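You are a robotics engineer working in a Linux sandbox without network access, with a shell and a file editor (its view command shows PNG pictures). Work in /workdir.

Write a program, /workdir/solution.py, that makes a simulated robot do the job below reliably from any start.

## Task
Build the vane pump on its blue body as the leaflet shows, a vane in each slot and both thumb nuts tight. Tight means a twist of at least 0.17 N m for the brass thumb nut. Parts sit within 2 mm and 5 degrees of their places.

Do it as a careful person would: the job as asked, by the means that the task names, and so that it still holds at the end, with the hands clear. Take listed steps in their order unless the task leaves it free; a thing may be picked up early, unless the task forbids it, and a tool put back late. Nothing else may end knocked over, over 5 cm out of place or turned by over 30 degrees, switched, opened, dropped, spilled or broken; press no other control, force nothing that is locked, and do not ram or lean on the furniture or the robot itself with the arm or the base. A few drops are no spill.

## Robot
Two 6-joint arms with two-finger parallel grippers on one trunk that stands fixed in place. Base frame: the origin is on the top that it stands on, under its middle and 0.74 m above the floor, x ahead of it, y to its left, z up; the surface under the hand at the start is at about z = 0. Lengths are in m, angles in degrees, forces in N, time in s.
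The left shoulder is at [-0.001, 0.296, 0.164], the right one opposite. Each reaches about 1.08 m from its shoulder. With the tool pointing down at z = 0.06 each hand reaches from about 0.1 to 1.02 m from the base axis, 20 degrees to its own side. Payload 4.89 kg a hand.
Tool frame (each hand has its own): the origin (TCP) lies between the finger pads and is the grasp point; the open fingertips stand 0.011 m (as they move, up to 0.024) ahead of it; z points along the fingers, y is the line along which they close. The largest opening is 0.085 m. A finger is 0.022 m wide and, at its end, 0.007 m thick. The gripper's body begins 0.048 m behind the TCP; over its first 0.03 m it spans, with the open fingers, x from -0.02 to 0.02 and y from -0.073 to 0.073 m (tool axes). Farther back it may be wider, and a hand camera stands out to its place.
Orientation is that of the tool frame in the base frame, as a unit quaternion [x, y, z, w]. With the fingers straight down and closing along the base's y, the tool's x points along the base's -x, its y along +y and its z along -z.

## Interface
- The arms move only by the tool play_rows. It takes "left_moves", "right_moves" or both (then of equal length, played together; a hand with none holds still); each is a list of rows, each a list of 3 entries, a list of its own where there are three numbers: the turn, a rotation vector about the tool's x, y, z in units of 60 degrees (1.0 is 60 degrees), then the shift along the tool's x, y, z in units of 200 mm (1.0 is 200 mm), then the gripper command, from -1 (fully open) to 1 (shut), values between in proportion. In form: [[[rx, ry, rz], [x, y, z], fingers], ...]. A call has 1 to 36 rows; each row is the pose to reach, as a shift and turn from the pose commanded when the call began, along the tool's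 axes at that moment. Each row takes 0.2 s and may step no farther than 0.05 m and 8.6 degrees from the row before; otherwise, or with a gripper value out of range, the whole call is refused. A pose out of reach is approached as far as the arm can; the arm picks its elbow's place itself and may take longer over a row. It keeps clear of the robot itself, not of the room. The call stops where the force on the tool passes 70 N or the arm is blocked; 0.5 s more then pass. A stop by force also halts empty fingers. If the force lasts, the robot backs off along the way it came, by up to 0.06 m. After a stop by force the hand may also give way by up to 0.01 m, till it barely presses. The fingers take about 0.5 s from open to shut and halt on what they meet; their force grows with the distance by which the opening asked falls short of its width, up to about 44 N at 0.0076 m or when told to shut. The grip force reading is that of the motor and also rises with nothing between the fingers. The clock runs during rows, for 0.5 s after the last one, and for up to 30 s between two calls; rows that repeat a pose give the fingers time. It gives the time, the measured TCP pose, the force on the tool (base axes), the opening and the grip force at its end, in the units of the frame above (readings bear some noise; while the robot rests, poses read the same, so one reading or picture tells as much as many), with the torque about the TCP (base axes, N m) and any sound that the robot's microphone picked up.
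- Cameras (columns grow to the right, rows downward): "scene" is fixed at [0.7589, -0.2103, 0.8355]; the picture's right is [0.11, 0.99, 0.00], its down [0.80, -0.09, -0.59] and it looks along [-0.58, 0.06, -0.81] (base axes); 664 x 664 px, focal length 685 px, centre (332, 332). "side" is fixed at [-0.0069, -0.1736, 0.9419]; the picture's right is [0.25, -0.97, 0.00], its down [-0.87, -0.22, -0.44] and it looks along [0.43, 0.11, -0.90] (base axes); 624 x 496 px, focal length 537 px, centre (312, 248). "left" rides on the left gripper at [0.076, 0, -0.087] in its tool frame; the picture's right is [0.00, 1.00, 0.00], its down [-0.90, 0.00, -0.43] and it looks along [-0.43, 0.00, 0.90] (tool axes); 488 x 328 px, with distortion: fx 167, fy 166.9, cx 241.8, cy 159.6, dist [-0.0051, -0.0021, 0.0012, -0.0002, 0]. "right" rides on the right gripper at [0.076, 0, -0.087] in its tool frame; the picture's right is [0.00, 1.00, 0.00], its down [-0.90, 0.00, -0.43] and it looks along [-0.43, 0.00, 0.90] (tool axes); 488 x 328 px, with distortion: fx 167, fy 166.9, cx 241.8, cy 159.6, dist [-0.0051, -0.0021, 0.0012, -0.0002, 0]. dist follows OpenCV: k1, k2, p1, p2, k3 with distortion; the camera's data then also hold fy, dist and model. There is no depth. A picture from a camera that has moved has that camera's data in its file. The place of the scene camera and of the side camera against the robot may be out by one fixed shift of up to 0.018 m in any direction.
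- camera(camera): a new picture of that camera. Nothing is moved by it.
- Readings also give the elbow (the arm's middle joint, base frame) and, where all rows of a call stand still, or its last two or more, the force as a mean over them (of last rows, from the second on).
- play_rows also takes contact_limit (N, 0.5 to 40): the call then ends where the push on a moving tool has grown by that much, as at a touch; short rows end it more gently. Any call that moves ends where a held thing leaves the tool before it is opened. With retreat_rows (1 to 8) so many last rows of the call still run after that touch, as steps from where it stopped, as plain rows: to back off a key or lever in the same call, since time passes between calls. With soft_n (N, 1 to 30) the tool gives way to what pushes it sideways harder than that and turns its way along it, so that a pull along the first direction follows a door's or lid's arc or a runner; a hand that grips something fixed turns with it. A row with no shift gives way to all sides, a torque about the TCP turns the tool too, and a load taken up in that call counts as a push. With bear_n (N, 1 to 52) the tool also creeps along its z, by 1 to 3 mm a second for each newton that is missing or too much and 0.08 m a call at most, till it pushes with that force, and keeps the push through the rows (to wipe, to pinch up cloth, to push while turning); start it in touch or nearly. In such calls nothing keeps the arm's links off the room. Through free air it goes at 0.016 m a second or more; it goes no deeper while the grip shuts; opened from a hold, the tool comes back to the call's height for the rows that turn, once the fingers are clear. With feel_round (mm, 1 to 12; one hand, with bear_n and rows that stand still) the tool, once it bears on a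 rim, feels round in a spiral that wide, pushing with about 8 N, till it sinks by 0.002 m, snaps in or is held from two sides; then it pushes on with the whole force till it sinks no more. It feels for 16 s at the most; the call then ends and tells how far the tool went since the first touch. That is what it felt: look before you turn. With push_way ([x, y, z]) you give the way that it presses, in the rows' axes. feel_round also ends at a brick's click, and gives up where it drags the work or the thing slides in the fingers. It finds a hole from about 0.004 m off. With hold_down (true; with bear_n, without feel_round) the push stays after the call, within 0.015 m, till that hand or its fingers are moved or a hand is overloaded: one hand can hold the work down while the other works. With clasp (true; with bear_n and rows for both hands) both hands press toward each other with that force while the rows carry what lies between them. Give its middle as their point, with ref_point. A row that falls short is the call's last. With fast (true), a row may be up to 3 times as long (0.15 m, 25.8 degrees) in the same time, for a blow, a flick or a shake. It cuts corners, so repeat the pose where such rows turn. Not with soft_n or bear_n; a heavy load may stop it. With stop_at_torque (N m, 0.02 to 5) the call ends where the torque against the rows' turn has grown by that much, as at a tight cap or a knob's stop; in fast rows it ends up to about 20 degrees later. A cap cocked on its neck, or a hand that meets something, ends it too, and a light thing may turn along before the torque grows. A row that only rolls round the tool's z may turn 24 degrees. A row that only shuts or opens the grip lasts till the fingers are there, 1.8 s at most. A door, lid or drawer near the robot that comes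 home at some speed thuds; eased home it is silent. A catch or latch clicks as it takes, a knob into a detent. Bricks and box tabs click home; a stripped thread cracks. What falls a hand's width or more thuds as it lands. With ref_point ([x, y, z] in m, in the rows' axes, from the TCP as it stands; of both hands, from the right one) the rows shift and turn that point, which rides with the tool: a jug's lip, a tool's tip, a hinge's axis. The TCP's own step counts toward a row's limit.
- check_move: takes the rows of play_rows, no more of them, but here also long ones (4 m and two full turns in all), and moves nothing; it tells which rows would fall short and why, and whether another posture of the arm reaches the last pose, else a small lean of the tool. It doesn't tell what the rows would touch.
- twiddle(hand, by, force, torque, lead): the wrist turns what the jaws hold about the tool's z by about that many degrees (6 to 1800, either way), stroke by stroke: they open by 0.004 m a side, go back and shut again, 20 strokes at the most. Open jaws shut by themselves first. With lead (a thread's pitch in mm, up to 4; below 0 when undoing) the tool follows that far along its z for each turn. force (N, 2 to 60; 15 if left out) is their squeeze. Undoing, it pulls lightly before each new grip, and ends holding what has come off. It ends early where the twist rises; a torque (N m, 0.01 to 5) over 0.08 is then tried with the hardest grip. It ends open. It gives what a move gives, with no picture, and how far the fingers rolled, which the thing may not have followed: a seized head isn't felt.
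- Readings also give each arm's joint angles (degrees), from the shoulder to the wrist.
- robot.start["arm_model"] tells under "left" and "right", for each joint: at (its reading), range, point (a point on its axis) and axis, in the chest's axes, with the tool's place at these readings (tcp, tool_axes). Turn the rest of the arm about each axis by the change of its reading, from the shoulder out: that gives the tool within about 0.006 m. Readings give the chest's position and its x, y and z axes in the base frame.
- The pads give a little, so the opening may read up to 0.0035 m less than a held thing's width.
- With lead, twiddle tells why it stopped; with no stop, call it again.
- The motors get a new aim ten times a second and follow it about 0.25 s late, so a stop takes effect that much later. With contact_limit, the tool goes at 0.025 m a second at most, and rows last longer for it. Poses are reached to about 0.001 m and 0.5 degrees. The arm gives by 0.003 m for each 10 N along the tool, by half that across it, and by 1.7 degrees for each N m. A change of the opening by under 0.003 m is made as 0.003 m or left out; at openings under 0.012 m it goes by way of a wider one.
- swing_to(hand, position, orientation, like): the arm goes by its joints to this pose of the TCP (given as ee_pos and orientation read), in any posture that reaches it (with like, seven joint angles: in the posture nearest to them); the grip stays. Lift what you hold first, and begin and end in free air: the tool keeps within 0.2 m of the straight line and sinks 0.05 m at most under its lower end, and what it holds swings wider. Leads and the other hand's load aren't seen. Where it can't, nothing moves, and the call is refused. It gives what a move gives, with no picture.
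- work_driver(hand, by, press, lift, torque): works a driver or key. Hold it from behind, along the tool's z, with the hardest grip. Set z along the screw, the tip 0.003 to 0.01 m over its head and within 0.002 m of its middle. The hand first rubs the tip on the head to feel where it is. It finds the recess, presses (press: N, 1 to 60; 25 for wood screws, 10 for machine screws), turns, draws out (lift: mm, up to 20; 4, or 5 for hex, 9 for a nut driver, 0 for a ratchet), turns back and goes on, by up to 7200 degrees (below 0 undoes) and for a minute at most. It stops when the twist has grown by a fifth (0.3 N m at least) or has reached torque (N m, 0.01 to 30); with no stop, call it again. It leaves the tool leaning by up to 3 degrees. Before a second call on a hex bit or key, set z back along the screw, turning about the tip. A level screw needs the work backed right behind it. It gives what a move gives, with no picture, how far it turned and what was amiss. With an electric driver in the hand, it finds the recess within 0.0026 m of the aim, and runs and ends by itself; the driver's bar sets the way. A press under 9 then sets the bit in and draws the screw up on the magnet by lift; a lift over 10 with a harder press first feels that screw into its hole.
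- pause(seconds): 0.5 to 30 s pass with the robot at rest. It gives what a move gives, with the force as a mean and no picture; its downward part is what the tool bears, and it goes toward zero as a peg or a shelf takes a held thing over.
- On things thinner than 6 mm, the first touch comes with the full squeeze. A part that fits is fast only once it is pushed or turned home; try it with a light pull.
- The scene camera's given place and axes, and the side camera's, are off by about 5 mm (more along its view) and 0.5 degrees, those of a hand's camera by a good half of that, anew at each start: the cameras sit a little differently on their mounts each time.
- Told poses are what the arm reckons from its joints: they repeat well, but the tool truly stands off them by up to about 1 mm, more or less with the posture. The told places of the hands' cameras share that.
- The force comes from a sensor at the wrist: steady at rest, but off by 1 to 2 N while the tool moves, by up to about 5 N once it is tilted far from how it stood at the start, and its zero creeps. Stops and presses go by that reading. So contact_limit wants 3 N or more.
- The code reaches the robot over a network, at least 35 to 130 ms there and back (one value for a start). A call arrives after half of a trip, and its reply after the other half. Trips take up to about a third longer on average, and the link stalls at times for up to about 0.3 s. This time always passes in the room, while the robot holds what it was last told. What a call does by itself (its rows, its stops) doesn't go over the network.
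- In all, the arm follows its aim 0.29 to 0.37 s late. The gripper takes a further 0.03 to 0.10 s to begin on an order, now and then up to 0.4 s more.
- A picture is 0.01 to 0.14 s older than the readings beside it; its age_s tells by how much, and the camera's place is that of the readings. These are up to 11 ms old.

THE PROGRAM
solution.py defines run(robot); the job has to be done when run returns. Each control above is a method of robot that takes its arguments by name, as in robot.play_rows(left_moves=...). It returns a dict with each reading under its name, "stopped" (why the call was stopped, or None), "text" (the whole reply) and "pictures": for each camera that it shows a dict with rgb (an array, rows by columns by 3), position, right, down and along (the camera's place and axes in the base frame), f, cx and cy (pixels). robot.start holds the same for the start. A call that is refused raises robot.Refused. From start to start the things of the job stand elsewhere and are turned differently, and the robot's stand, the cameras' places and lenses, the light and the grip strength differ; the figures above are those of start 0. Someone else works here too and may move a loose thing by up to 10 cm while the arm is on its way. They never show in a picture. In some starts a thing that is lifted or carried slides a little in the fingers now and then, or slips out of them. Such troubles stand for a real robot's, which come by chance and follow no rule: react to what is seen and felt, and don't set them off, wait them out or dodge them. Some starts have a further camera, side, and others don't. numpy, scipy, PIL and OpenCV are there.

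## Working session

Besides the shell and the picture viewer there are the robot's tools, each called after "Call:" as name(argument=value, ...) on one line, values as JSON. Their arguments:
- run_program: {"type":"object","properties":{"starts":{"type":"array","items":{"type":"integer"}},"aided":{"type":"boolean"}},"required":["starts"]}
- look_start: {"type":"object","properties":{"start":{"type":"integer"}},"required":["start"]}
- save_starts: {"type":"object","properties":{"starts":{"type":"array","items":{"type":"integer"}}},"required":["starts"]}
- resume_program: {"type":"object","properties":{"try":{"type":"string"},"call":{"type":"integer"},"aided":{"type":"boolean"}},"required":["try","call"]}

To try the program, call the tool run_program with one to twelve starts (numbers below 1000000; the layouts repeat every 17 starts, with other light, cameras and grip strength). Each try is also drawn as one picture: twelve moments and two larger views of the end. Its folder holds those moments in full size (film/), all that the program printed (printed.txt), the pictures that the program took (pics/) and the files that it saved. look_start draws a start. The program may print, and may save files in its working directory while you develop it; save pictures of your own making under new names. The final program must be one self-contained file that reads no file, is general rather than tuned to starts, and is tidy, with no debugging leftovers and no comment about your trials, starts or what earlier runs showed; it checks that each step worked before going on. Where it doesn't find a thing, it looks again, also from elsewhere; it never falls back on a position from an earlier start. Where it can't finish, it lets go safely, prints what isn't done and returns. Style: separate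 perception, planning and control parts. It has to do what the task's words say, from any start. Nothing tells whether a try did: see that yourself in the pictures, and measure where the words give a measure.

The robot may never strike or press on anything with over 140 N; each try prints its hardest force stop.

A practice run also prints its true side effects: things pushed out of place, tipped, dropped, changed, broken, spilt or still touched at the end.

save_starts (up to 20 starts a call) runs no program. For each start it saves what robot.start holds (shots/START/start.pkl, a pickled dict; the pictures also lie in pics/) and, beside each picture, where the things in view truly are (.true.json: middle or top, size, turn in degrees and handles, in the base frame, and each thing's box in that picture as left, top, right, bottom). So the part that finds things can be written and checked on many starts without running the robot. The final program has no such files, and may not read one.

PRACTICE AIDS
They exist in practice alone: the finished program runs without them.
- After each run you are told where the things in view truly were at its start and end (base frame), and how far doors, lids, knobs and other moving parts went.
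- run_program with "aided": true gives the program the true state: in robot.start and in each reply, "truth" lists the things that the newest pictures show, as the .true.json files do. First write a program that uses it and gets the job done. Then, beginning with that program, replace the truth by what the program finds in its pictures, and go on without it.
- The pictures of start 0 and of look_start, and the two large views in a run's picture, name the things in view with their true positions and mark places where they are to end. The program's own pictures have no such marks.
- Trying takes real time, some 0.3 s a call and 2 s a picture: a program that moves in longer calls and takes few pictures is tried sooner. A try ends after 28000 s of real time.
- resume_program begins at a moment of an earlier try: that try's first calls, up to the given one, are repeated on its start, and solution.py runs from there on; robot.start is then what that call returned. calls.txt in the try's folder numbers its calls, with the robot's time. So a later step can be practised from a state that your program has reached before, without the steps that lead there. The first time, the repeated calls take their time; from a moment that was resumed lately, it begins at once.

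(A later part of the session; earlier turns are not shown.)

```bash
cd /workdir/dev && cat p2_vision.py
```

```text
# ====================================================================================== PERCEPTION

def twisted(frame, step):
    """The frame shifted and turned along its own axes by a step of three shifts (mm) and three turns (rad)."""
    change = np.eye(4)
    change[:3, :3] = Rotation.from_rotvec(step[3:]).as_matrix()
    change[:3, 3] = step[:3]
    return frame @ change


class Mount:
    """Where a hand's camera sits on the tool: as told, and as calibration has corrected it."""

    TOLD = pose(76.35, 0, -86.6) @ pose(pitch=-25.5) @ pose(yaw=90)
    SPREAD = np.r_[[3.0] * 3, np.radians([0.35] * 3)]

    def __init__(self):
        self.reset()

    def reset(self):
        self.error = np.zeros(6)
        self.calibrated = False


class View:
    """One picture with its camera."""

    def __init__(self, picture, mount=None, opening=None):
        self.told = np.eye(4)
        u, _, vt = np.linalg.svd(np.c_[picture["right"], picture["down"], picture["along"]])
        self.told[:3, :3] = u @ vt
        self.told[:3, 3] = np.array(picture["position"]) * 1000
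        self.focal = np.array([picture["f"], picture.get("fy", picture["f"])])
        self.centre = np.array([picture["cx"], picture["cy"]])
        self.distortion = np.array(picture.get("dist", np.zeros(5)), float)
        self.mount, self.opening = mount or Mount(), opening
        self.tool = self.told @ inverse(Mount.TOLD)
        self.rgb = picture["rgb"]
        self.image = cv2.GaussianBlur(self.rgb.astype(np.float32), (0, 0), 0.6)
        slopes = np.linalg.norm(self.image[:, 1:] - self.image[:, :-1], axis=-1)
        self.grain = max(1.5, float(np.median(slopes)))
        self._free = {}

    @property
    def camera(self):
        return twisted(self.told, self.mount.error)

    @property
    def eye(self):
        return place_of(self.camera)

    def pixels(self, local):
        x, y = (local[..., k] / np.maximum(local[..., 2], 1.0) for k in (0, 1))
        k1, k2, p1, p2, k3 = self.distortion
        r2 = np.minimum(x * x + y * y, 5.0)
        radial = 1 + r2 * (k1 + r2 * (k2 + r2 * k3))
        return self.centre + self.focal * np.stack([x * radial + 2 * p1 * x * y + p2 * (r2 + 2 * x * x),
                                                    y * radial + p1 * (r2 + 2 * y * y) + 2 * p2 * x * y], -1)

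    def project(self, points):
        return self.pixels(transform(inverse(self.camera), points))

    @property
    def middle(self):
        """The spot on the bench in the middle of what the camera sees past the fingers."""
        ray = self.camera[:3, :3] @ [0, -0.3, 1]
        return (self.eye - ray * self.eye[2] / min(ray[2], -0.5))[:2]

    def free(self):
        """The mask of the pixels that show the room and not the picture's border or the hand itself."""
        known = self.mount.calibrated
        if known not in self._free:
            covered = np.zeros(self.rgb.shape[:2], np.uint8)
            if self.opening is not None:
                for hull in gripper_hulls(self.opening):
                    corners = self.project(transform(self.tool, hull)).astype(np.float32)
                    cv2.fillConvexPoly(covered, np.round(cv2.convexHull(corners)).astype(np.int32), 1)
            covered[[0, -1]] = covered[:, [0, -1]] = 1
            self._free[known] = cv2.dilate(covered, np.ones((3, 3), np.uint8), iterations=2 if known else 7) == 0
        return self._free[known]

    def without(self, things):
        """The same view, blind to the edges of these (solid, pose) pairs."""
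        free, rows = self.free().astype(np.uint8), visible_edges(things, ORIGIN, self, faint=True)
        for one, other in zip(*(np.round(self.project(rows[:, :3] + side * rows[:, 3:6])).astype(int).tolist()
                                for side in (-1.8, 1.8))):
            cv2.line(free, one, other, 0, 2)
        view = copy.copy(self)
        view._free = {self.mount.calibrated: free > 0}
        return view

    def shows(self, uv):
        height, width = self.rgb.shape[:2]
        column, row = (np.clip(np.round(uv[..., k]), 0, size - 1).astype(int) for k, size in enumerate((width, height)))
        return self.free()[row, column]

    def colours(self, uv, interpolation=cv2.INTER_LINEAR):
        uv = np.asarray(uv, np.float32)
        return cv2.remap(self.image, uv[..., 0], uv[..., 1], interpolation, borderMode=cv2.BORDER_REPLICATE)

    def warmth(self, uv):
        """How much more red against blue these spots are than the wood that fills most of the picture."""
        spots, whole = ((rgb[..., 0] - rgb[..., 2]) / (rgb.sum(-1) + 15)
                        for rgb in (self.colours(uv[None])[0], self.image[self.free()][::20]))
        return spots - np.percentile(whole, 65)

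    def nearest_edges(self, uv, normals, reach):
        """Along each normal, the offset and the strength of the clearest edge within reach (pixels)."""
        offsets = np.arange(-reach - 1, reach + 1.01, 0.25)
        line = uv[:, None] + offsets[:, None] * normals[:, None]
        beside = 0.7 * left_of(normals)[:, None]
        one, other = (self.colours(line + side * beside, cv2.INTER_CUBIC) for side in (1, -1))
        profile, offsets = (one + other) / 2, offsets[2:-2]
        slope = np.linalg.norm(profile[:, 4:] - profile[:, :-4], axis=-1)
        askew = np.linalg.norm(one - other, axis=-1)[:, 2:-2] / 1.4
        peaks = (slope[:, 1:-1] >= slope[:, :-2]) & (slope[:, 1:-1] >= slope[:, 2:]) & (slope > 1.5 * askew)[:, 1:-1]
        merit = np.sqrt(slope[:, 1:-1]) * peaks * np.exp(-0.5 * (offsets[1:-1] / reach) ** 2)
        rows, best = np.arange(len(uv)), merit.argmax(1) + 1
        before, at, after = (slope[rows, best + k] for k in (-1, 0, 1))
        fine = np.clip(0.5 * (before - after) / np.minimum(before - 2 * at + after, -1e-6), -1, 1)
        return offsets[best] + 0.25 * fine, at * peaks[rows, best - 1]


@dataclass
class Fit:
    """A pose with the share of the model's edges that the pictures bear out, and how many were in sight."""
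    pose: np.ndarray
    score: float
    seen: float


def visible_edges(pieces, frame, view, others=(), faint=False):
    """The edges of a group of (solid, pose in the frame) that a view shows, as rows in that frame."""
    eye = transform(inverse(frame), view.eye)
    blockers = list(pieces) + [(solid, inverse(frame) @ place) for solid, place in others]
    found = []
    for index, (solid, place) in enumerate(pieces):
        rows = solid.edges(transform(inverse(place), eye), faint)
        rows[:, :3], rows[:, 3:6] = transform(place, rows[:, :3]), rows[:, 3:6] @ place[:3, :3].T
        rows = rows[view.shows(view.project(transform(frame, rows[:, :3])))]
        for other, (blocker, at) in enumerate(blockers):
            if other != index and len(rows):
                back, margin = inverse(at), -0.15 if other < len(pieces) else 1.0
                rows = rows[~blocker.hides(transform(back, rows[:, :3]), transform(back, eye), margin)]
        found.append(rows)
    return np.vstack(found)


def match_edges(rows, frame, view, reach):
    """For each edge point: its distance from the picture's edge, its weight, and that distance's
    change with the frame's own six motions and with those of the camera."""
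    relative = inverse(view.camera) @ frame
    local = transform(relative, rows[:, :3])
    uv = view.pixels(local)
    along = view.pixels(local + 0.1 * rows[:, 3:6] @ relative[:3, :3].T) - uv
    stretch = np.maximum(np.linalg.norm(along, axis=1), 1e-9)
    normals = left_of(along) / stretch[:, None]
    offset, strength = view.nearest_edges(uv, normals, reach)
    scaled = normals * view.focal / local[:, 2:]
    gradient = np.c_[scaled, -(scaled * local[:, :2]).sum(1) / local[:, 2]]
    own = gradient @ relative[:3, :3]
    weight = rows[:, 6] * np.minimum(1, stretch * 10 * local[:, 2] / view.focal[0])
    clarity = np.clip((strength / view.grain - 1.5) / 5, 0, 1)
    return (offset, weight, clarity, np.c_[own, np.cross(rows[:, :3], own)], -np.c_[gradient, np.cross(local, gradient)])


FLAT = (10.0, 10.0, 0, 0, 0, 10.0)
ROUND = (10.0, 10.0, 0, 0, 0, 0)
GUIDED = (10.0, 10.0, 0, 0, 0, 2.0)
TUMBLED = (10.0, 10.0, 5.0, 15.0, 15.0, 10.0)
WIDE, NARROW = (4, 3, 2, 1.5, 1.2, 1.2), (2, 1.5, 1.2, 1.2)


def fit_pose(pieces, frame, views, spread=FLAT, others=(), reaches=WIDE, calibrate=False):
    """Moves the frame until the model's edges lie on those of the pictures.

    spread tells how far the frame may be off along and about its own axes; 0 holds that motion fixed.
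    With calibrate, the mount of the views' camera is fitted along with it.
    """
    mount = views[0].mount
    sigma = np.r_[spread[:3], np.radians(spread[3:]), Mount.SPREAD * calibrate]
    free = sigma > 0
    moved = np.zeros(6)
    for count, reach in enumerate(reaches + (1.2,)):
        if count % 3 == 0:
            edges = [(visible_edges(pieces, frame, view, others), view) for view in views]
        matches = [match_edges(rows, frame, view, reach) for rows, view in edges if len(rows)]
        if not matches:
            return Fit(frame, 0.0, 0.0)
        offset, weight, clarity, by_frame, by_camera = (np.concatenate(part) for part in zip(*matches))
        if count == len(reaches):
            break
        jacobian = np.c_[by_frame, by_camera][:, free]
        stiffness, away, step = 1 / sigma[free] ** 2, np.r_[moved, mount.error][free], np.zeros(free.sum())
        for _ in range(4):
            trust = weight * clarity / (1 + ((offset - jacobian @ step) / max(0.35, reach / 3)) ** 2)
            step = np.linalg.solve((jacobian.T * trust) @ jacobian + np.diag(stiffness),
                                   (jacobian.T * trust) @ offset - stiffness * away)
        full = np.zeros(12)
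        full[free] = step
        frame, moved, mount.error = twisted(frame, full[:6]), moved + full[:6], mount.error + full[6:]
    agreement = np.minimum(1, 2.5 * clarity) * np.exp(-0.5 * (offset / 0.6) ** 2)
    return Fit(frame, float(weight @ agreement / weight.sum()), float(weight.sum()))


def direction_field(view, xs, ys, height):
    """The picture laid out on a level plane, as edge directions (doubled angles), and the mask of what is seen."""
    grid = np.stack([*np.meshgrid(xs, ys), np.full((len(ys), len(xs)), height)], -1)
    uv = view.project(grid)
    seen = view.shows(uv)
    flat = view.colours(uv)
    gradient = cv2.Sobel(flat, cv2.CV_32F, 1, 0) / 8 + 1j * cv2.Sobel(flat, cv2.CV_32F, 0, 1) / 8
    density = np.maximum(*(np.linalg.norm(np.gradient(uv, axis=k), axis=-1) for k in (0, 1)))
    floor = (3.0 * view.grain * np.minimum(density, 1.5)) ** 2
    return (gradient ** 2).sum(-1) / ((abs(gradient) ** 2).sum(-1) + floor) * seen, seen


def rims_from_above(pieces):
    """The level edges of a group of solids on the bench, seen from high above."""
    rows = []
    for solid, place in pieces:
        own = solid.edges(transform(inverse(place), [0, 0, 3000.0]))
        rows.append(np.c_[transform(place, own[:, :3]), own[:, 3:6] @ place[:3, :3].T, own[:, 6]])
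    rows = np.vstack(rows)
    return rows[(abs(rows[:, 5]) < 0.5) & (rows[:, 2] > 1.0)]


def search_poses(pieces, views, centre, half, yaws, count):
    """The likeliest poses of a group of solids on the bench within a square, by matching edge directions."""
    rows = rims_from_above(pieces)
    radius = np.linalg.norm(rows[:, :2], axis=1).max()
    cell = float(np.clip(1.1 * views[0].eye[2] / views[0].focal[0], 0.9, 2.0))
    size = fft.next_fast_len(int(2 * (half + radius) / cell))
    xs, ys = (centre[k] + (np.arange(size) - size // 2) * cell for k in (0, 1))
    levels = np.round(rows[:, 2] / 4)
    spectra = {}
    for level in np.unique(levels):
        fields, seen = zip(*(direction_field(view, xs, ys, rows[levels == level, 2].mean()) for view in views))
        directions = np.sum(fields, 0) / np.maximum(np.sum(seen, 0), len(views) / 2)
        blurred = cv2.GaussianBlur(np.dstack([directions.real, directions.imag]).astype(np.float32), (0, 0), 0.7)
        spectra[level] = fft.fft2(blurred[..., 0] + 1j * blurred[..., 1])
    best, best_yaw = np.full((size, size), -1.0), np.zeros((size, size))
    for yaw in yaws:
        turn = np.exp(1j * np.radians(yaw))
        spots = (rows[:, 0] + 1j * rows[:, 1]) * turn / cell
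        normals = 1j * (rows[:, 3] + 1j * rows[:, 4]) * turn
        total = 0
        for level, spectrum in spectra.items():
            template, own = np.zeros((size, size), np.complex64), levels == level
            np.add.at(template, (np.round(spots.imag[own]).astype(int), np.round(spots.real[own]).astype(int)),
                      (normals ** 2 * rows[:, 6])[own])
            total = total + spectrum * np.conj(fft.fft2(template))
        score = fft.ifft2(total).real / rows[:, 6].sum()
        best_yaw[score > best], best = yaw, np.maximum(best, score)
    best[abs(ys - centre[1]) > half] = best[:, abs(xs - centre[0]) > half] = -1
    poses = []
    for _ in range(count):
        row, column = np.unravel_index(best.argmax(), best.shape)
        poses.append((float(best[row, column]), pose(xs[column], ys[row], 0, best_yaw[row, column])))
        best[np.hypot(xs - xs[column], (ys - ys[row])[:, None]) < max(8.0, radius / 3)] = -1
    return poses


def search_yaws(pieces, period):
    reach = max(np.linalg.norm(transform(place, solid.points)[:, :2], axis=1).max() for solid, place in pieces)
    return np.arange(0, period, np.clip(300 / reach, 4, 12)) if period else [0]


def covers(solid, place, spot):
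    """Whether a solid takes up this spot on the bench."""
    local = transform(inverse(place), [place_of(spot) + [0, 0, 3]])
    return min(solid.distance(local)[0], length(local[0, :2]) - 5) < 3


def find_poses(pieces, views, period, spread=FLAT, others=(), count=3):
    """Fits of a group of solids that looks the same after a turn by period, the best first and no two alike."""
    yaws = search_yaws(pieces, period)
    outline = rims_from_above(pieces)[:, 6].sum()
    guesses = [(merit, guess, view) for view in views
               for merit, guess in search_poses(pieces, [view], view.middle, 0.9 * view.eye[2], yaws, count)
               if not any(covers(solid, place, guess) for solid, place in others)]
    fits = []
    for _, guess, view in sorted(guesses, key=lambda found: -found[0])[:6 * count]:
        fit = fit_pose(pieces, guess, [view], spread, others)
        fits.append(Fit(fit.pose, fit.score * min(1.0, fit.seen / (0.8 * outline)), fit.seen))
    fits.sort(key=lambda fit: -fit.score)
    return [fit for n, fit in enumerate(fits)
            if all(length(place_of(fit.pose) - place_of(better.pose)) > 18 for better in fits[:n])]


def fit_part(solid, place, views, spread, others, reaches=WIDE):
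    """Fits one part in any attitude; spread holds for level axes through its middle."""
    frame = pose(*transform(place, solid.middle))
    fit = fit_pose([(solid, inverse(frame) @ place)], frame, views, spread, others, reaches)
    return Fit(fit.pose @ inverse(frame) @ place, fit.score, fit.seen)


def gap_below(solid, place, others):
    """How far a part floats above the bench and the other things; below zero, how deep it lies inside them."""
    points = transform(place, np.vstack([solid.points, solid.core[::7]]))
    return min([points[:, 2].min()] + [other.distance(transform(inverse(at), points)).min() for other, at in others
                                       if length(place_of(at) - place_of(place)) < 250])


def colour_share(solid, place, views, others):
    """How much of a part's upper side has its colour: yellower than wood for brass, else greyer."""
    matches = []
    for view in views:
        points = transform(place, solid.upper_side(place))
        points = points[view.shows(view.project(points))]
        for other, at in others:
            if len(points):
                points = points[~other.hides(transform(inverse(at), points), transform(inverse(at), view.eye), 0)]
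        if len(points):
            warmth = view.warmth(view.project(points))
            matches += list(warmth > 0.05 if solid is NUT else warmth < -0.05)
    return float(np.mean(matches)) if matches else 0.0


def evidence(solid, place, views, others, blinded=None):
    """How well the pictures bear out a part at this pose, by its edges and its colour.

    With views that are blinded to the other things, edges that those explain count for nothing.
    """
    in_sight = sum(visible_edges([(solid, ORIGIN)], place, view, others)[:, 6].sum() for view in views)
    fit = fit_pose([(solid, ORIGIN)], place, blinded or views, FLAT, others, ())
    edges = fit.score * min(1.0, fit.seen / max(0.7 * in_sight, 15 * len(views)))
    return Fit(place, edges * min(1.0, 0.2 + 1.3 * colour_share(solid, place, views, others)), in_sight)


def resting_fits(solid, attitudes, views, areas, others):
    """Fits of a part that may lie anyhow, the best first. Each area is a centre, a half width and a height."""
    blinded = [view.without(others) for view in views]

    def judged(places, penalty=0.0):
        fits = [evidence(solid, place, views, others, blinded) for place in places]
        return sorted((Fit(fit.pose, fit.score - penalty, fit.seen) for fit in fits), key=lambda fit: -fit.score)

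    found = []
    for (turn, period), (centre, half, level) in itertools.product(attitudes, areas):
        pieces = [(solid, shifted(solid.resting(turn), z=level))]
        places = [frame @ pieces[0][1]
                  for _, frame in search_poses(pieces, blinded, centre, half, search_yaws(pieces, period), 14)]
        found += [place for place in places if abs(gap_below(solid, place, others)) < 8
                  and colour_share(solid, place, views, others) > 0.2][:4]
    fits = judged(fit_part(solid, place, views, FLAT, others).pose for place in found)
    leaning = [fit.pose for fit in fits[:6]]
    for _ in range(2):
        leaning = [fit_part(solid, place, views, TUMBLED, others).pose for place in leaning]
    fits = [fit for fit in fits + judged(leaning, 0.05) if abs(gap_below(solid, fit.pose, others)) < 2.0]
    return sorted(fits, key=lambda fit: -fit.score)
```

```bash
cd /workdir/dev && cat p3_control.py p4_planning.py
```

```text
# ====================================================================================== CONTROL

DOWN = pose(pitch=180)
FULL_OPENING = 85.0
WRIST_OFFSET, WRIST_LENGTH, WRIST_LINK, WRIST_RADIUS, LOWEST_WRIST = 133.3, 242.0, 99.7, 55.0, 156.0
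LEAFLET_FOOT, LEAFLET_SLOPE, MAST_RADIUS = 445.0, 0.5, 65.0
PARKED_HEADING, SWING_RADIUS, SWING_HEIGHT = 160.0, 470.0, 420.0
ROWS_PER_MOVE = 21
PUSH_STEP, SAG_PER_NEWTON, GIVE_PER_NEWTON = 1.5, 0.06, 0.15


class Trouble(Exception):
    """A move didn't go as planned."""


def tool_pose(x, y, z, yaw):
    """The fingers straight down, with the camera looking along yaw."""
    return pose(x, y, z, yaw) @ DOWN


def tool_yaw(tool):
    return float(np.degrees(np.arctan2(-tool[0, 1], tool[1, 1])))


def lean_of(tool):
    return 180 - tilt_of(tool)


class Hand:
    """One arm with its gripper and camera. Its poses are in the frame in which its camera's places are told.

    tool is where the hand stands and aim is where it was sent; the two differ a little at every stop.
    """

    def __init__(self, robot, side):
        self.robot, self.side = robot, side
        self.base = np.array(robot.start["arm_model"][side]["point"][0][:2]) * 1000
        self.outward = 1 if side == "left" else -1
        self.mount = Mount()
        self.asked_opening = FULL_OPENING
        self.offsets = []
        self.parked = False
        self.note(robot.start)
        self.aim = self.look().tool

    def note(self, reply):
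        self.reply, self.view = reply, None
        self.told = np.eye(4)
        self.told[:3, :3] = Rotation.from_quat(reply[self.side + "_orientation"]).as_matrix()
        self.told[:3, 3] = np.array(reply[self.side + "_ee_pos"]) * 1000
        self.opening = reply[self.side + "_opening"] * 1000
        self.force = np.array(reply[self.side + "_wrist_force"])
        self.moment = np.array(reply[self.side + "_moment"])
        return reply["stopped"] if "stopped" in reply else None

    @property
    def tool(self):
        return self.view.tool if self.view else shifted(self.told, *np.mean(self.offsets, 0))

    def look(self):
        self.view = View(self.robot.camera(camera=self.side)["pictures"][self.side], self.mount, self.opening)
        self.offsets = self.offsets[-7:] + [place_of(self.view.tool) - place_of(self.told)]
        return self.view

    def follow(self, sent):
        """Keeps the aim where the hand was sent, unless the hand has ended somewhere else."""
        miss, turn = place_of(self.tool) - place_of(sent), turn_of(self.tool @ inverse(sent))
        across, down = (0.25 if length(part) < 1.3 else 1.0 for part in (miss[:2], miss[2]))
        self.aim = shifted(sent, *(miss * [across, across, down]))
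        if length(turn) > 0.9:
            self.aim[:3, :3] = self.tool[:3, :3]

    def unturned(self, tool, point):
        """The pose that puts a point of the hand where tool would, sparing the wrist a turn that is too small to make."""
        if length(turn_of(tool @ inverse(self.tool))) > 1.0:
            return tool
        return shifted(self.aim, *(transform(tool, point) - self.tool[:3, :3] @ point - place_of(self.aim)))

    def wrist(self, tool):
        """Where the wrist is at this pose, seen from the arm's base."""
        return transform(tool, [0, 0, -WRIST_LENGTH])[:2] - self.base

    def heading(self, tool):
        """Where the arm points at this pose."""
        away = self.wrist(tool)
        aside = np.arcsin(min(1.0, WRIST_OFFSET / max(length(away), 1.0)))
        return float(np.degrees(np.arctan2(away[1], away[0]) + self.outward * aside))

    def twist(self, tool):
        """About how far the last joint is from its middle at this pose."""
        return wrapped(tool_yaw(tool) - self.heading(tool))

    def upright(self, x, y, z):
        """The fingers straight down at this place, with the last joint in its middle."""
        return tool_pose(x, y, z, self.heading(tool_pose(x, y, z, 0)))

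    def between(self, start, end, step, turn_step):
        """Poses from start to end: round the arm's base where it's in the way, turning as the last joint allows."""
        swing = self.twist(end) - self.twist(start) + self.heading(end) - self.heading(start)
        rest = turn_of(inverse(start) @ pose(yaw=-swing) @ end)
        first, last = (complex(*(frame[:2, 3] - self.base)) for frame in (start, end))
        shares = np.linspace(0, 1, 41)
        track = first + shares * (last - first)
        if abs(track).min() < min(abs(first), abs(last), 320) - 5:
            track = (np.interp(shares, (0, 1), np.abs([first, last]))
                     * np.exp(1j * np.interp(shares, (0, 1), np.angle([first, last]))))
        rise = end[2, 3] - start[2, 3]
        span = np.hypot(abs(np.diff(track)).max() * 40, rise)
        count = int(max(1, np.ceil(span / step), np.ceil((abs(swing) + length(rest)) / turn_step)))
        poses = []
        for share in np.arange(1, count + 1) / count:
            frame = twisted(pose(yaw=share * swing) @ start, np.r_[0, 0, 0, np.radians(rest * share)])
            spot = np.interp(share, shares, track)
            frame[:3, 3] = self.base[0] + spot.real, self.base[1] + spot.imag, start[2, 3] + share * rise
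            poses.append(frame)
        return poses

    def way(self, stations, step, turn_step):
        starts = [self.aim] + list(stations)
        return [frame for start, end in zip(starts, stations) for frame in self.between(start, end, step, turn_step)]

    def rows(self, poses):
        back, turn, rows = inverse(self.aim), np.zeros(3), []
        fingers = float(np.clip(1 - 2 * self.asked_opening / FULL_OPENING, -1, 1))
        for frame in poses:
            short = turn_of(back @ frame)
            ways_round = [short + laps * 360 * short / max(length(short), 1e-9) for laps in (0, -1, 1)]
            turn = ways_round[int(np.argmin([length(other - turn) for other in ways_round]))]
            rows.append([(turn / 60).round(7).tolist(), (place_of(back @ frame) / 200).round(7).tolist(), fingers])
        return {self.side + "_moves": rows}

    def keeps_off_room(self, tool):
        """Whether a leaning hand and its wrist stay off the bench, the leaflet's stand and the mast on the trunk."""
        if lean_of(tool) < 18:
            return True
        wrist = transform(tool, [0, 0, -WRIST_LENGTH])
        outward = tool[:2, 2] @ polar(1.0, self.heading(tool))
        sinking = WRIST_LINK * max(outward, 0.0) / np.hypot(outward, tool[2, 2])
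        points = np.vstack([transform(tool, gripper_shape(40)[0]), wrist + [WRIST_RADIUS, 0, 0]])
        return (wrist[2] - sinking > LOWEST_WRIST and transform(tool, CAMERA_HOUSING)[:, 2].min() > 15
                and length(wrist[:2]) > MAST_RADIUS + WRIST_RADIUS
                and (points[:, 0] - LEAFLET_SLOPE * points[:, 2]).max() < LEAFLET_FOOT
                and np.linalg.norm(points[:, :2], axis=1).min() > MAST_RADIUS)

    def may_reach(self, tool):
        """A quick look at whether a pose lies within the arm's ring and the last joint's range."""
        return 225 < length(self.wrist(tool)) < 915 and abs(self.twist(tool)) < 168 and self.keeps_off_room(tool)

    def reaches(self, *stations):
        """Whether the arm can go through these poses without meeting the robot or a joint's end."""
        if not (all(map(self.may_reach, stations)) and all(map(self.keeps_off_room, self.way(stations, 60, 20)))):
            return False
        try:
            reply = self.robot.check_move(**self.rows(self.way(stations, 150, 60)))
        except self.robot.Refused:
            return False
        return "fall short" not in reply["text"]

    def play(self, poses, **options):
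        """Plays one call; returns why it stopped early, or None."""
        try:
            stopped = self.note(self.robot.play_rows(**self.rows(poses), **options))
        except self.robot.Refused as refusal:
            raise Trouble(f"a move of the {self.side} arm was refused: {refusal}") from refusal
        self.follow(poses[-1])
        if stopped and "left the tool" in stopped:
            raise Trouble("the part slipped from the fingers")
        return stopped

    def settle(self):
        self.play([self.aim] * 5)

    def move(self, *stations, step=40.0):
        """Goes through free air by way of these poses."""
        poses = self.way(stations, step, 7.5)
        poses.append(poses[-1])
        for first in range(0, len(poses), ROWS_PER_MOVE):
            if first and length(place_of(self.aim) - place_of(poses[first])) > 48:
                raise Trouble(f"the {self.side} arm fell behind on its way")
            stopped = self.play(poses[first:first + ROWS_PER_MOVE])
            if stopped:
                raise Trouble(f"the {self.side} arm was {stopped}")
        if length(place_of(self.tool) - place_of(stations[-1])) > 15:
            raise Trouble(f"the {self.side} arm fell short of its aim")

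    def travel(self, target, height):
        """Goes up to the height, across, and down to the target."""
        self.move(at_height(self.aim, max(height, self.aim[2, 3])), at_height(target, max(height, target[2, 3])), target)

    def rise(self, by, step=15.0):
        if by > 0.5:
            self.move(shifted(self.aim, z=by), step=step)

    def rise_to(self, height, step=30.0):
        self.rise(height - self.aim[2, 3], step)

    def feel(self, *stations, limit=5.0, step=4.0):
        """Goes slowly by way of these poses; returns whether a touch ended the way."""
        poses = self.way(stations, step, 4.0)
        poses.append(poses[-1])
        return any(self.play(poses[first:first + 36], contact_limit=limit) for first in range(0, len(poses), 36))

    def push(self, target, force):
        """Goes straight down to the target, or till the push reaches this force, and then eases off.

        A loaded arm creeps outward, so each step steers against that. Returns how far the hand stayed above the target.
        """
        origin, rest, trim = self.aim, self.force, np.zeros(2)
        outward = polar(SAG_PER_NEWTON, self.heading(origin))
        for count in range(1, 40):
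            load, miss = self.force - rest, place_of(self.tool) - place_of(target)
            if miss[2] < PUSH_STEP / 3 or load[2] >= force:
                break
            trim -= 0.5 * (miss[:2] - GIVE_PER_NEWTON * load[:2])
            sent = shifted(origin, *(trim - outward * max(load[2], 0)), -PUSH_STEP * count)
            if self.play([sent] * 2):
                break
            self.aim = sent
            say(self, f"      push {count} miss {(place_of(self.tool) - place_of(target)).round(2)}")  # DEV
        left = self.tool[2, 3] - target[2, 3]
        self.play([shifted(origin, *(trim / 2), self.tool[2, 3] - origin[2, 3])] * 3)
        return left

    def bear(self, force, seconds=2.0, **options):
        """Lets the arm push down by itself with this force, then eases off without lifting."""
        downward = (-self.aim[2, :3]).round(5).tolist()
        self.play([self.aim] * round(seconds / 0.2), bear_n=force, push_way=downward, **options)
        say(self, f"    bearing {force}")  # DEV
        self.play([self.aim] * 6, bear_n=1, push_way=downward)

    def set_opening(self, width):
        if min(width, FULL_OPENING) != self.asked_opening:
            self.asked_opening = min(width, FULL_OPENING)
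            self.play([self.aim])

    def screw(self, angle, pitch, torque):
        """Turns what stands between the fingers clockwise; returns why that ended early, or None."""
        stopped = self.note(self.robot.twiddle(hand=self.side, by=angle, lead=pitch, torque=torque))
        self.asked_opening = self.opening
        self.follow(self.aim)
        return stopped

    def swung(self, heading):
        """The pose high up with the arm pointing this far to its own side."""
        yaw = heading * self.outward
        spot = self.base + polar(SWING_RADIUS, yaw) + polar(WRIST_OFFSET, yaw - 90 * self.outward)
        return tool_pose(*spot, SWING_HEIGHT, yaw)

    def park(self):
        """Swings the arm back, so that its shoulder leaves room for the other hand."""
        if not self.parked:
            heading = max(0.0, self.heading(self.aim) * self.outward)
            self.move(at_height(self.aim, max(self.aim[2, 3], 190)), self.swung(heading), self.swung(PARKED_HEADING))
            self.parked = True

    def unpark(self):
        if self.parked:
            self.parked = False
            self.move(self.swung(0))


# ====================================================================================== PLANNING

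CLEAR_HEIGHT = 116.0
LOOK_HEIGHT, TRAVEL_HEIGHT, SURVEY_HEIGHT = 140.0, 150.0, 200.0
FRONT_LIMIT = 400.0
ALL_ROUND = tuple(range(0, 360, 30))
UPRIGHT, ON_SIDE, ON_FACE, UPSIDE_DOWN = ORIGIN, pose(pitch=90), pose(roll=90), pose(pitch=180)


@dataclass(frozen=True, eq=False)
class Kind:
    """How a sort of part is gripped and seated.

    The fingertips come down to grip_height, at one of the grip_yaws; room is what the open fingers add to the width,
    and drop how far above its seat it may be let go. It looks the same after a turn by symmetry (0 if round).
    For a part that has fallen: the attitudes in which it comes to rest, each with such a turn, and the holds
    (heights, width and yaws, none if round) at which the pads can meet it.
    """
    name: str
    solid: Solid
    width: float
    grip_height: float
    symmetry: int
    spread: tuple
    attitudes: tuple
    holds: tuple
    grip_yaws: tuple = ALL_ROUND
    two_ended: bool = False
    room: float = 16.0
    drop: int = 0

    @property
    def thin(self):
        return self.width < 15

    def grasp(self, yaw, lean):
        """The tool's pose in the part's frame."""
        return pose(z=self.grip_height, yaw=yaw, pitch=lean) @ pose(z=fingertips(self.width)) @ DOWN

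    def opening(self, width):
        return min(width + self.room, FULL_OPENING)

    def righted(self, place):
        """The same pose, told with the upper end up where the ends are alike."""
        return self.solid.flipped(place) if self.two_ended and tilt_of(place) > 90 else place


RING_YAWS = (155, 335, 72.5, 252.5, 145, 325, 165, 345)
DOWELS = Kind("dowel", DOWEL, 7.8, 34.0, 0, ROUND, ((UPRIGHT, 0), (ON_SIDE, 180)),
              (((24, 32, 16, 40, 8), 7.8, ()),), two_ended=True)
SHAFTS = Kind("shaft", SHAFT, 12.0, 76.0, 60, GUIDED, ((UPRIGHT, 60), (UPSIDE_DOWN, 60), (ON_SIDE, 360)),
              (((44,), 16.5, ()), ((74, 86), 12.0, ()), ((14,), 13.2, ())))
RINGS = Kind("cam ring", RING, 80.0, 12.0, 360, FLAT, ((UPRIGHT, 360),), (((20,), 80.0, RING_YAWS),), RING_YAWS)
ROTORS = Kind("rotor", ROTOR, 53.4, 18.0, 60, FLAT, ((UPRIGHT, 60), (ON_SIDE, 180)),
              (((20, 6), 53.4, ()),), ALL_ROUND[1::2], two_ended=True, drop=16)
VANES = Kind("vane", VANE, 4.9, 16.0, 180, GUIDED, ((UPRIGHT, 180), (ON_FACE, 180), (ON_SIDE, 180)),
             (((19, 7, 22, 4, 13), 4.9, (0, 180)), ((19, 7, 22, 4, 13), 14.8, (90, 270))), (0, 180),
             two_ended=True, room=12.0, drop=19)
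COVERS = Kind("cover", COVER, 27.5, 13.0, 360, FLAT, ((UPRIGHT, 360),), (((21,), 27.5, ()),), room=20.0)
NUTS = Kind("thumb nut", NUT, 21.4, 9.0, 0, ROUND, ((UPRIGHT, 0), (UPSIDE_DOWN, 0), (ON_SIDE, 360)),
            (((17, 12), 21.4, ()),))
HOLDER_SLOTS = {DOWELS: HOLDER_DOWELS, SHAFTS: [HOLDER_SHAFT], VANES: HOLDER_VANES}


@dataclass(frozen=True, eq=False)
class Step:
    """One part to fit, in the body's frame: its seat, the height at which its foot first meets the pump,
    the height from which on it is guided, and the spot on its top that tells whether it is home."""
    name: str
    kind: Kind
    seat: np.ndarray
    entry: float
    guided: float
    spot: tuple


def leaflet_steps():
    steps = [Step(f"dowel {n + 1}", DOWELS, pose(*hole, DOWEL_FOOT), BODY_TOP, BODY_TOP - 1.4, (0, 0, 48))
             for n, hole in enumerate(DOWEL_HOLES)]
    steps += [Step("shaft", SHAFTS, pose(z=SHAFT_FOOT), BODY_TOP, BODY_TOP - 15, (0, 0, 96)),
              Step("cam ring", RINGS, pose(z=BODY_TOP), STUD_TOP, BODY_TOP + 4, (*polar(35, 252), 26)),
              Step("rotor", ROTORS, pose(z=BODY_TOP), SHAFT_FOOT + 96, RING_TOP - 6, (*polar(28, 90), 26))]
    steps += [Step(f"vane {n + 1}", VANES, pose(*polar(VANE_CIRCLE, 60 * n), BODY_TOP, 60 * n), RING_TOP, RING_TOP - 5,
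                   (7, 0, 26)) for n in range(6)]
    steps += [Step("cover", COVERS, pose(z=RING_TOP), SHAFT_FOOT + 96, RING_TOP + 3, (*polar(30, 252), 9))]
    steps += [Step(f"thumb nut {n + 1}", NUTS, pose(*stud, COVER_TOP), STUD_TOP, STUD_TOP - 1.5, (0, 0, 21))
              for n, stud in enumerate(STUDS)]
    return steps


@dataclass
class Plan:
    """How a hand moves a part: the tool's pose in the part's frame, the width between the pads,
    the part's pose at the end, and the height above that at which the hand lets go."""
    hand: Hand
    kind: Kind
    grasp: np.ndarray
    width: float
    goal: np.ndarray
    drop: float = 0.0

    @property
    def opening(self):
        return self.kind.opening(self.width)

    @property
    def held(self):
        """The part's pose while the hand holds it."""
        return self.hand.tool @ inverse(self.grasp)

    @property
    def carrying_height(self):
        """The tool's height at which the part passes over everything, however the hand is turned on the way."""
        points = transform(inverse(self.grasp), self.kind.solid.points)
        below = np.linalg.norm(points, axis=1).max() if lean_of(self.grasp) > 18 else points[:, 2].max()
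        return max(TRAVEL_HEIGHT, CLEAR_HEIGHT + below)


def clearance(tool, opening, obstacles):
    """About how far the gripper stays from the bench and from these (solid, pose) pairs."""
    corners, hulls = gripper_shape(round(opening))
    corners = transform(tool, corners)
    gap = corners[:, 2].min()
    for solid, place in obstacles:
        if gap > 0 and apart(place, tool) < solid.radius + 200:
            points = transform(inverse(tool) @ place, solid.points)
            gap = min(gap, solid.distance(transform(inverse(place), corners)).min(),
                      *((points @ planes[:, :3].T + planes[:, 3]).max(1).min() for planes in hulls))
    return float(gap)


def awkwardness(hand, tool):
    """Lower for an easy wrist, and for a hand that keeps back from what stands at the bench's far side."""
    front = transform(tool, gripper_shape(40)[0])[:, 0].max()
    return abs(hand.twist(tool)) / 60 + max(0.0, front - FRONT_LIMIT) / 15


def cheapest_first(options):
    return [option for _, option in sorted(options, key=lambda pair: pair[0])]


# ---- from the bench to the seat

def grasps(hand, kind, place, obstacles, leans):
    """The grasps of a standing part that touch nothing known, the easiest first."""
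    options, opening = [], kind.opening(kind.width)
    for yaw, lean in itertools.product(kind.grip_yaws, leans):
        grasp = kind.grasp(yaw, lean)
        if hand.may_reach(place @ grasp) and clearance(place @ grasp, opening, [(kind.solid, place)]) > 1.5:
            gap = clearance(place @ grasp, opening, obstacles)
            if gap > 1.5:
                options.append((awkwardness(hand, place @ grasp) + max(0.0, 7 - gap) + abs(lean), grasp))
    return cheapest_first(options)


def seatings(hand, kind, seat, grasp, obstacles):
    """A plan for each turn of the seat at which the hand has room to let go."""
    goals = [seat @ pose(yaw=yaw) for yaw in range(0, 360, kind.symmetry or 30)]
    for goal in sorted(goals, key=lambda goal: awkwardness(hand, goal @ grasp)):
        for drop in range((kind.drop + 1) * hand.may_reach(goal @ grasp)):
            tool = shifted(goal, z=drop) @ grasp
            if min(clearance(tool, opening, obstacles) for opening in (kind.width, kind.opening(kind.width))) > 1.5:
                yield Plan(hand, kind, grasp, kind.width, goal, drop)
                break


def fittings(hand, kind, place, seat, obstacles, leans):
    for grasp in grasps(hand, kind, place, obstacles, leans)[:16]:
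        yield from itertools.islice(seatings(hand, kind, seat, grasp, obstacles), 3)


def within_reach(plan, place):
    """Whether the arm can take the part at this pose and bring it to the plan's goal."""
    first, last = shifted(place, z=-2) @ plan.grasp, shifted(plan.goal, z=plan.drop) @ plan.grasp
    over_first, over_last = (at_height(tool, plan.carrying_height) for tool in (first, last))
    return plan.hand.reaches(over_first, first, over_first, over_last, last)


def centred(kind, grasp):
    """The grasp once the shut fingers have brought a standing part to their middle and in line with their pads."""
    grip = pose(z=kind.grip_height, yaw=180 * round(tool_yaw(grasp) / 180) if kind is VANES else tool_yaw(grasp))
    tool = inverse(grip) @ grasp
    return grip @ pose(tool[0, 3], 0, tool[2, 3], pitch=np.degrees(np.arctan2(-tool[0, 2], -tool[2, 2]))) @ DOWN


def plan_touch(hand, spot, obstacles):
    """The tool's pose with the shut fingertips on this spot, or None."""
    options = []
    for yaw, lean in itertools.product(range(0, 360, 15), (0, 8, 16)):
        tool = pose(*spot, yaw, lean) @ pose(z=fingertips(0)) @ DOWN
        if hand.may_reach(tool):
            gap = clearance(shifted(tool, z=5 + lean / 4), 0, obstacles)
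            if gap > 1.5:
                options.append((awkwardness(hand, tool) + max(0.0, 4 - gap) + lean, tool))
    return next((tool for tool in cheapest_first(options)[:40] if hand.reaches(at_height(tool, TRAVEL_HEIGHT), tool)), None)


# ---- from wherever a part lies to a free spot

PAD_POSTURES = ((0, 0), (0, 8), (0, -8), (20, 11), (-20, -11), (-35, -11), (35, 11), (55, 11))
PAD_DEPTHS = (8.0, 5.0, 3.3, 1.9)


def holds_at(kind, place):
    """Where the pads can meet a part in this attitude: frames in the part's own with y from pad to pad, and widths."""
    up = place[2, :3]
    level = np.degrees(np.arctan2(up[1], up[0]))
    round_yaws = ALL_ROUND if abs(up[2]) > 0.94 else (level, level + 180)
    holds = [(pose(z=z, yaw=yaw), width) for heights, width, yaws in kind.holds for z in heights
             for yaw in yaws or round_yaws]
    if kind.solid.height < 50:
        yaw = 90 * round(level / 90) if kind is VANES else level
        holds += [(pose(*kind.solid.middle, yaw, roll=roll), kind.solid.height) for roll in (90, -90)]
    return [(hold, width) for hold, width in holds if abs(up @ hold[:3, 1]) < 0.45]


def pinches(hand, kind, place, obstacles):
    """The grasps of a part in any attitude that touch nothing known, as hold, width and grasp, the surest first.

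    A leaning hand takes the part with the lowest corner of its pads, so that it can turn it on the way.
    """
    options = []
    for (hold, width), (lean, across) in itertools.product(holds_at(kind, place), PAD_POSTURES):
        down = -(place @ hold)[2, :3]
        upright = hold @ pose(pitch=np.degrees(np.arctan2(down[0], down[2])))
        for depth in PAD_DEPTHS:
            grasp = upright @ pose(z=depth, pitch=lean) @ pose(across, 0, -fingertips(width))
            tool, opening = place @ grasp, kind.opening(width)
            if not hand.may_reach(tool):
                break
            if clearance(tool, opening, [(kind.solid, place)] + obstacles) > 0.4:
                cramped = max(0.0, 3.4 - clearance(shifted(tool, z=3), opening, obstacles))
                off_middle = length(place_of(hold) - kind.solid.middle)
                cost = awkwardness(hand, tool) / 2 + 2 * cramped + off_middle / 10 + 8 / depth + abs(across) / 10
                options.append((cost, (hold, width, grasp)))
                break
    return cheapest_first(options)


def free_spots(hands, body, solid, near, obstacles):
    """Spots on the bench round the pump with room for a part, the roomiest and nearest to a place first."""
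    options = []
    for x, y in itertools.product(range(160, 401, 40), range(-240, 241, 40)):
        spot = np.array([x, body[1, 3] + y])
        room = min(other.distance(transform(inverse(at), [[*spot, 3]]))[0] for other, at in obstacles)
        reaching = sum(290 < length(spot - hand.base) < 860 for hand in hands)
        extent = max(solid.radius, solid.height / 2)
        if reaching and room > extent + 22 and x + extent < LEAFLET_FOOT - 25:
            options.append((apart(spot, near) - 3 * min(room, 90) - 150 * reaching, spot))
    return cheapest_first(options)


def can_be_stood_up(hand, kind, place, obstacles):
    """Whether the hand has room to lean toward the upper end of a part that lies at this pose."""
    bearing = np.degrees(np.arctan2(place[1, 2], place[0, 2]))
    tools = (pose(*transform(place, kind.solid.middle)[:2], 10, bearing + 180 * end, 55) @ pose(z=24) @ DOWN
             for end in range(1 + kind.two_ended))
    return any(hand.may_reach(tool) and clearance(shifted(tool, z=10), 35, obstacles) > 6 for tool in tools)


def settings_down(hand, kind, hold, width, grasp, tilt, spots, obstacles):
    """Plans that set a held part on one of the spots, with its axis this far from upright."""
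    turns = [pose(pitch=pitch) @ inverse(at_height(hold, 0)) for pitch in (0, 90, 180, 270)]
    spare = 3.0 if tilt == 0 else -3.0
    for turn in turns:
        rest = kind.solid.resting(turn)
        if (abs(tilt_of(kind.righted(rest)) - tilt) < 1 and lean_of(rest @ grasp) < 58
                and clearance(shifted(rest, z=-spare) @ grasp, width, []) > 0):
            for spot in spots:
                goals = [pose(*spot, 0, yaw) @ rest for yaw in ALL_ROUND]
                goals = cheapest_first((awkwardness(hand, goal @ grasp), goal) for goal in goals
                                       if hand.may_reach(goal @ grasp))
                clear = (goal for goal in goals if (tilt != 90 or can_be_stood_up(hand, kind, goal, obstacles))
                         and clearance(shifted(goal, z=10) @ grasp, kind.opening(width), obstacles) > 6)
                yield from (Plan(hand, kind, grasp, width, goal) for goal in itertools.islice(clear, 2))


def relocations(hand, kind, grips, tilt, spots, obstacles):
    for hold, width, grasp in grips:
        yield from itertools.islice(settings_down(hand, kind, hold, width, grasp, tilt, spots, obstacles), 4)


# ---- where to look from

def viewpoints(hand, spot, height, yaws, obstacles):
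    """The poses within reach from which the hand's camera sees this spot on the bench, the easiest first."""
    options = [(awkwardness(hand, tool) + abs(ahead - 50) / 20, tool) for yaw in yaws for ahead in (50, -10, 110)
               for tool in [tool_pose(*(spot + polar(ahead, yaw)), height, yaw)] if hand.may_reach(tool)]
    return (tool for tool in cheapest_first(options)[:8]
            if (height >= LOOK_HEIGHT or low_enough_risk(tool, obstacles)) and hand.reaches(tool))


def low_enough_risk(tool, obstacles):
    front = transform(tool, gripper_shape(FULL_OPENING)[0])[:, 0].max()
    return front < LEAFLET_FOOT and clearance(tool, FULL_OPENING, obstacles) > 12


def calibration_poses(hand, spot):
    """Poses round a spot with the wrist turned three ways, which show where the camera sits on the tool."""
    for twist, ahead in ((-110, 0), (-110, 60), (0, 60), (0, 0), (110, 0), (110, 60)):
        yaw = hand.heading(tool_pose(*spot, 0, 0)) + twist
        away = spot + polar(ahead, yaw) - hand.base
        tool = tool_pose(*(hand.base + away * max(1.0, 260 / length(away))), LOOK_HEIGHT, yaw)
        if hand.reaches(tool):
            yield tool


def search_spots(trail, body):
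    """Spots to look at for a lost part: along its last way, then all over the work area from there outward."""
    way = [spot for start, end in zip(trail, trail[1:] + trail[-1:]) for spot in np.linspace(start, end, 9)]
    grid = [np.array([x, body[1, 3] + y]) for x in (130, 280, 430) for y in range(-450, 451, 150)]
    spots = []
    for spot in way + sorted(grid, key=lambda spot: min(apart(spot, near) for near in way)):
        if all(apart(spot, earlier) > 85 for earlier in spots):
            spots.append(spot)
    return spots
```

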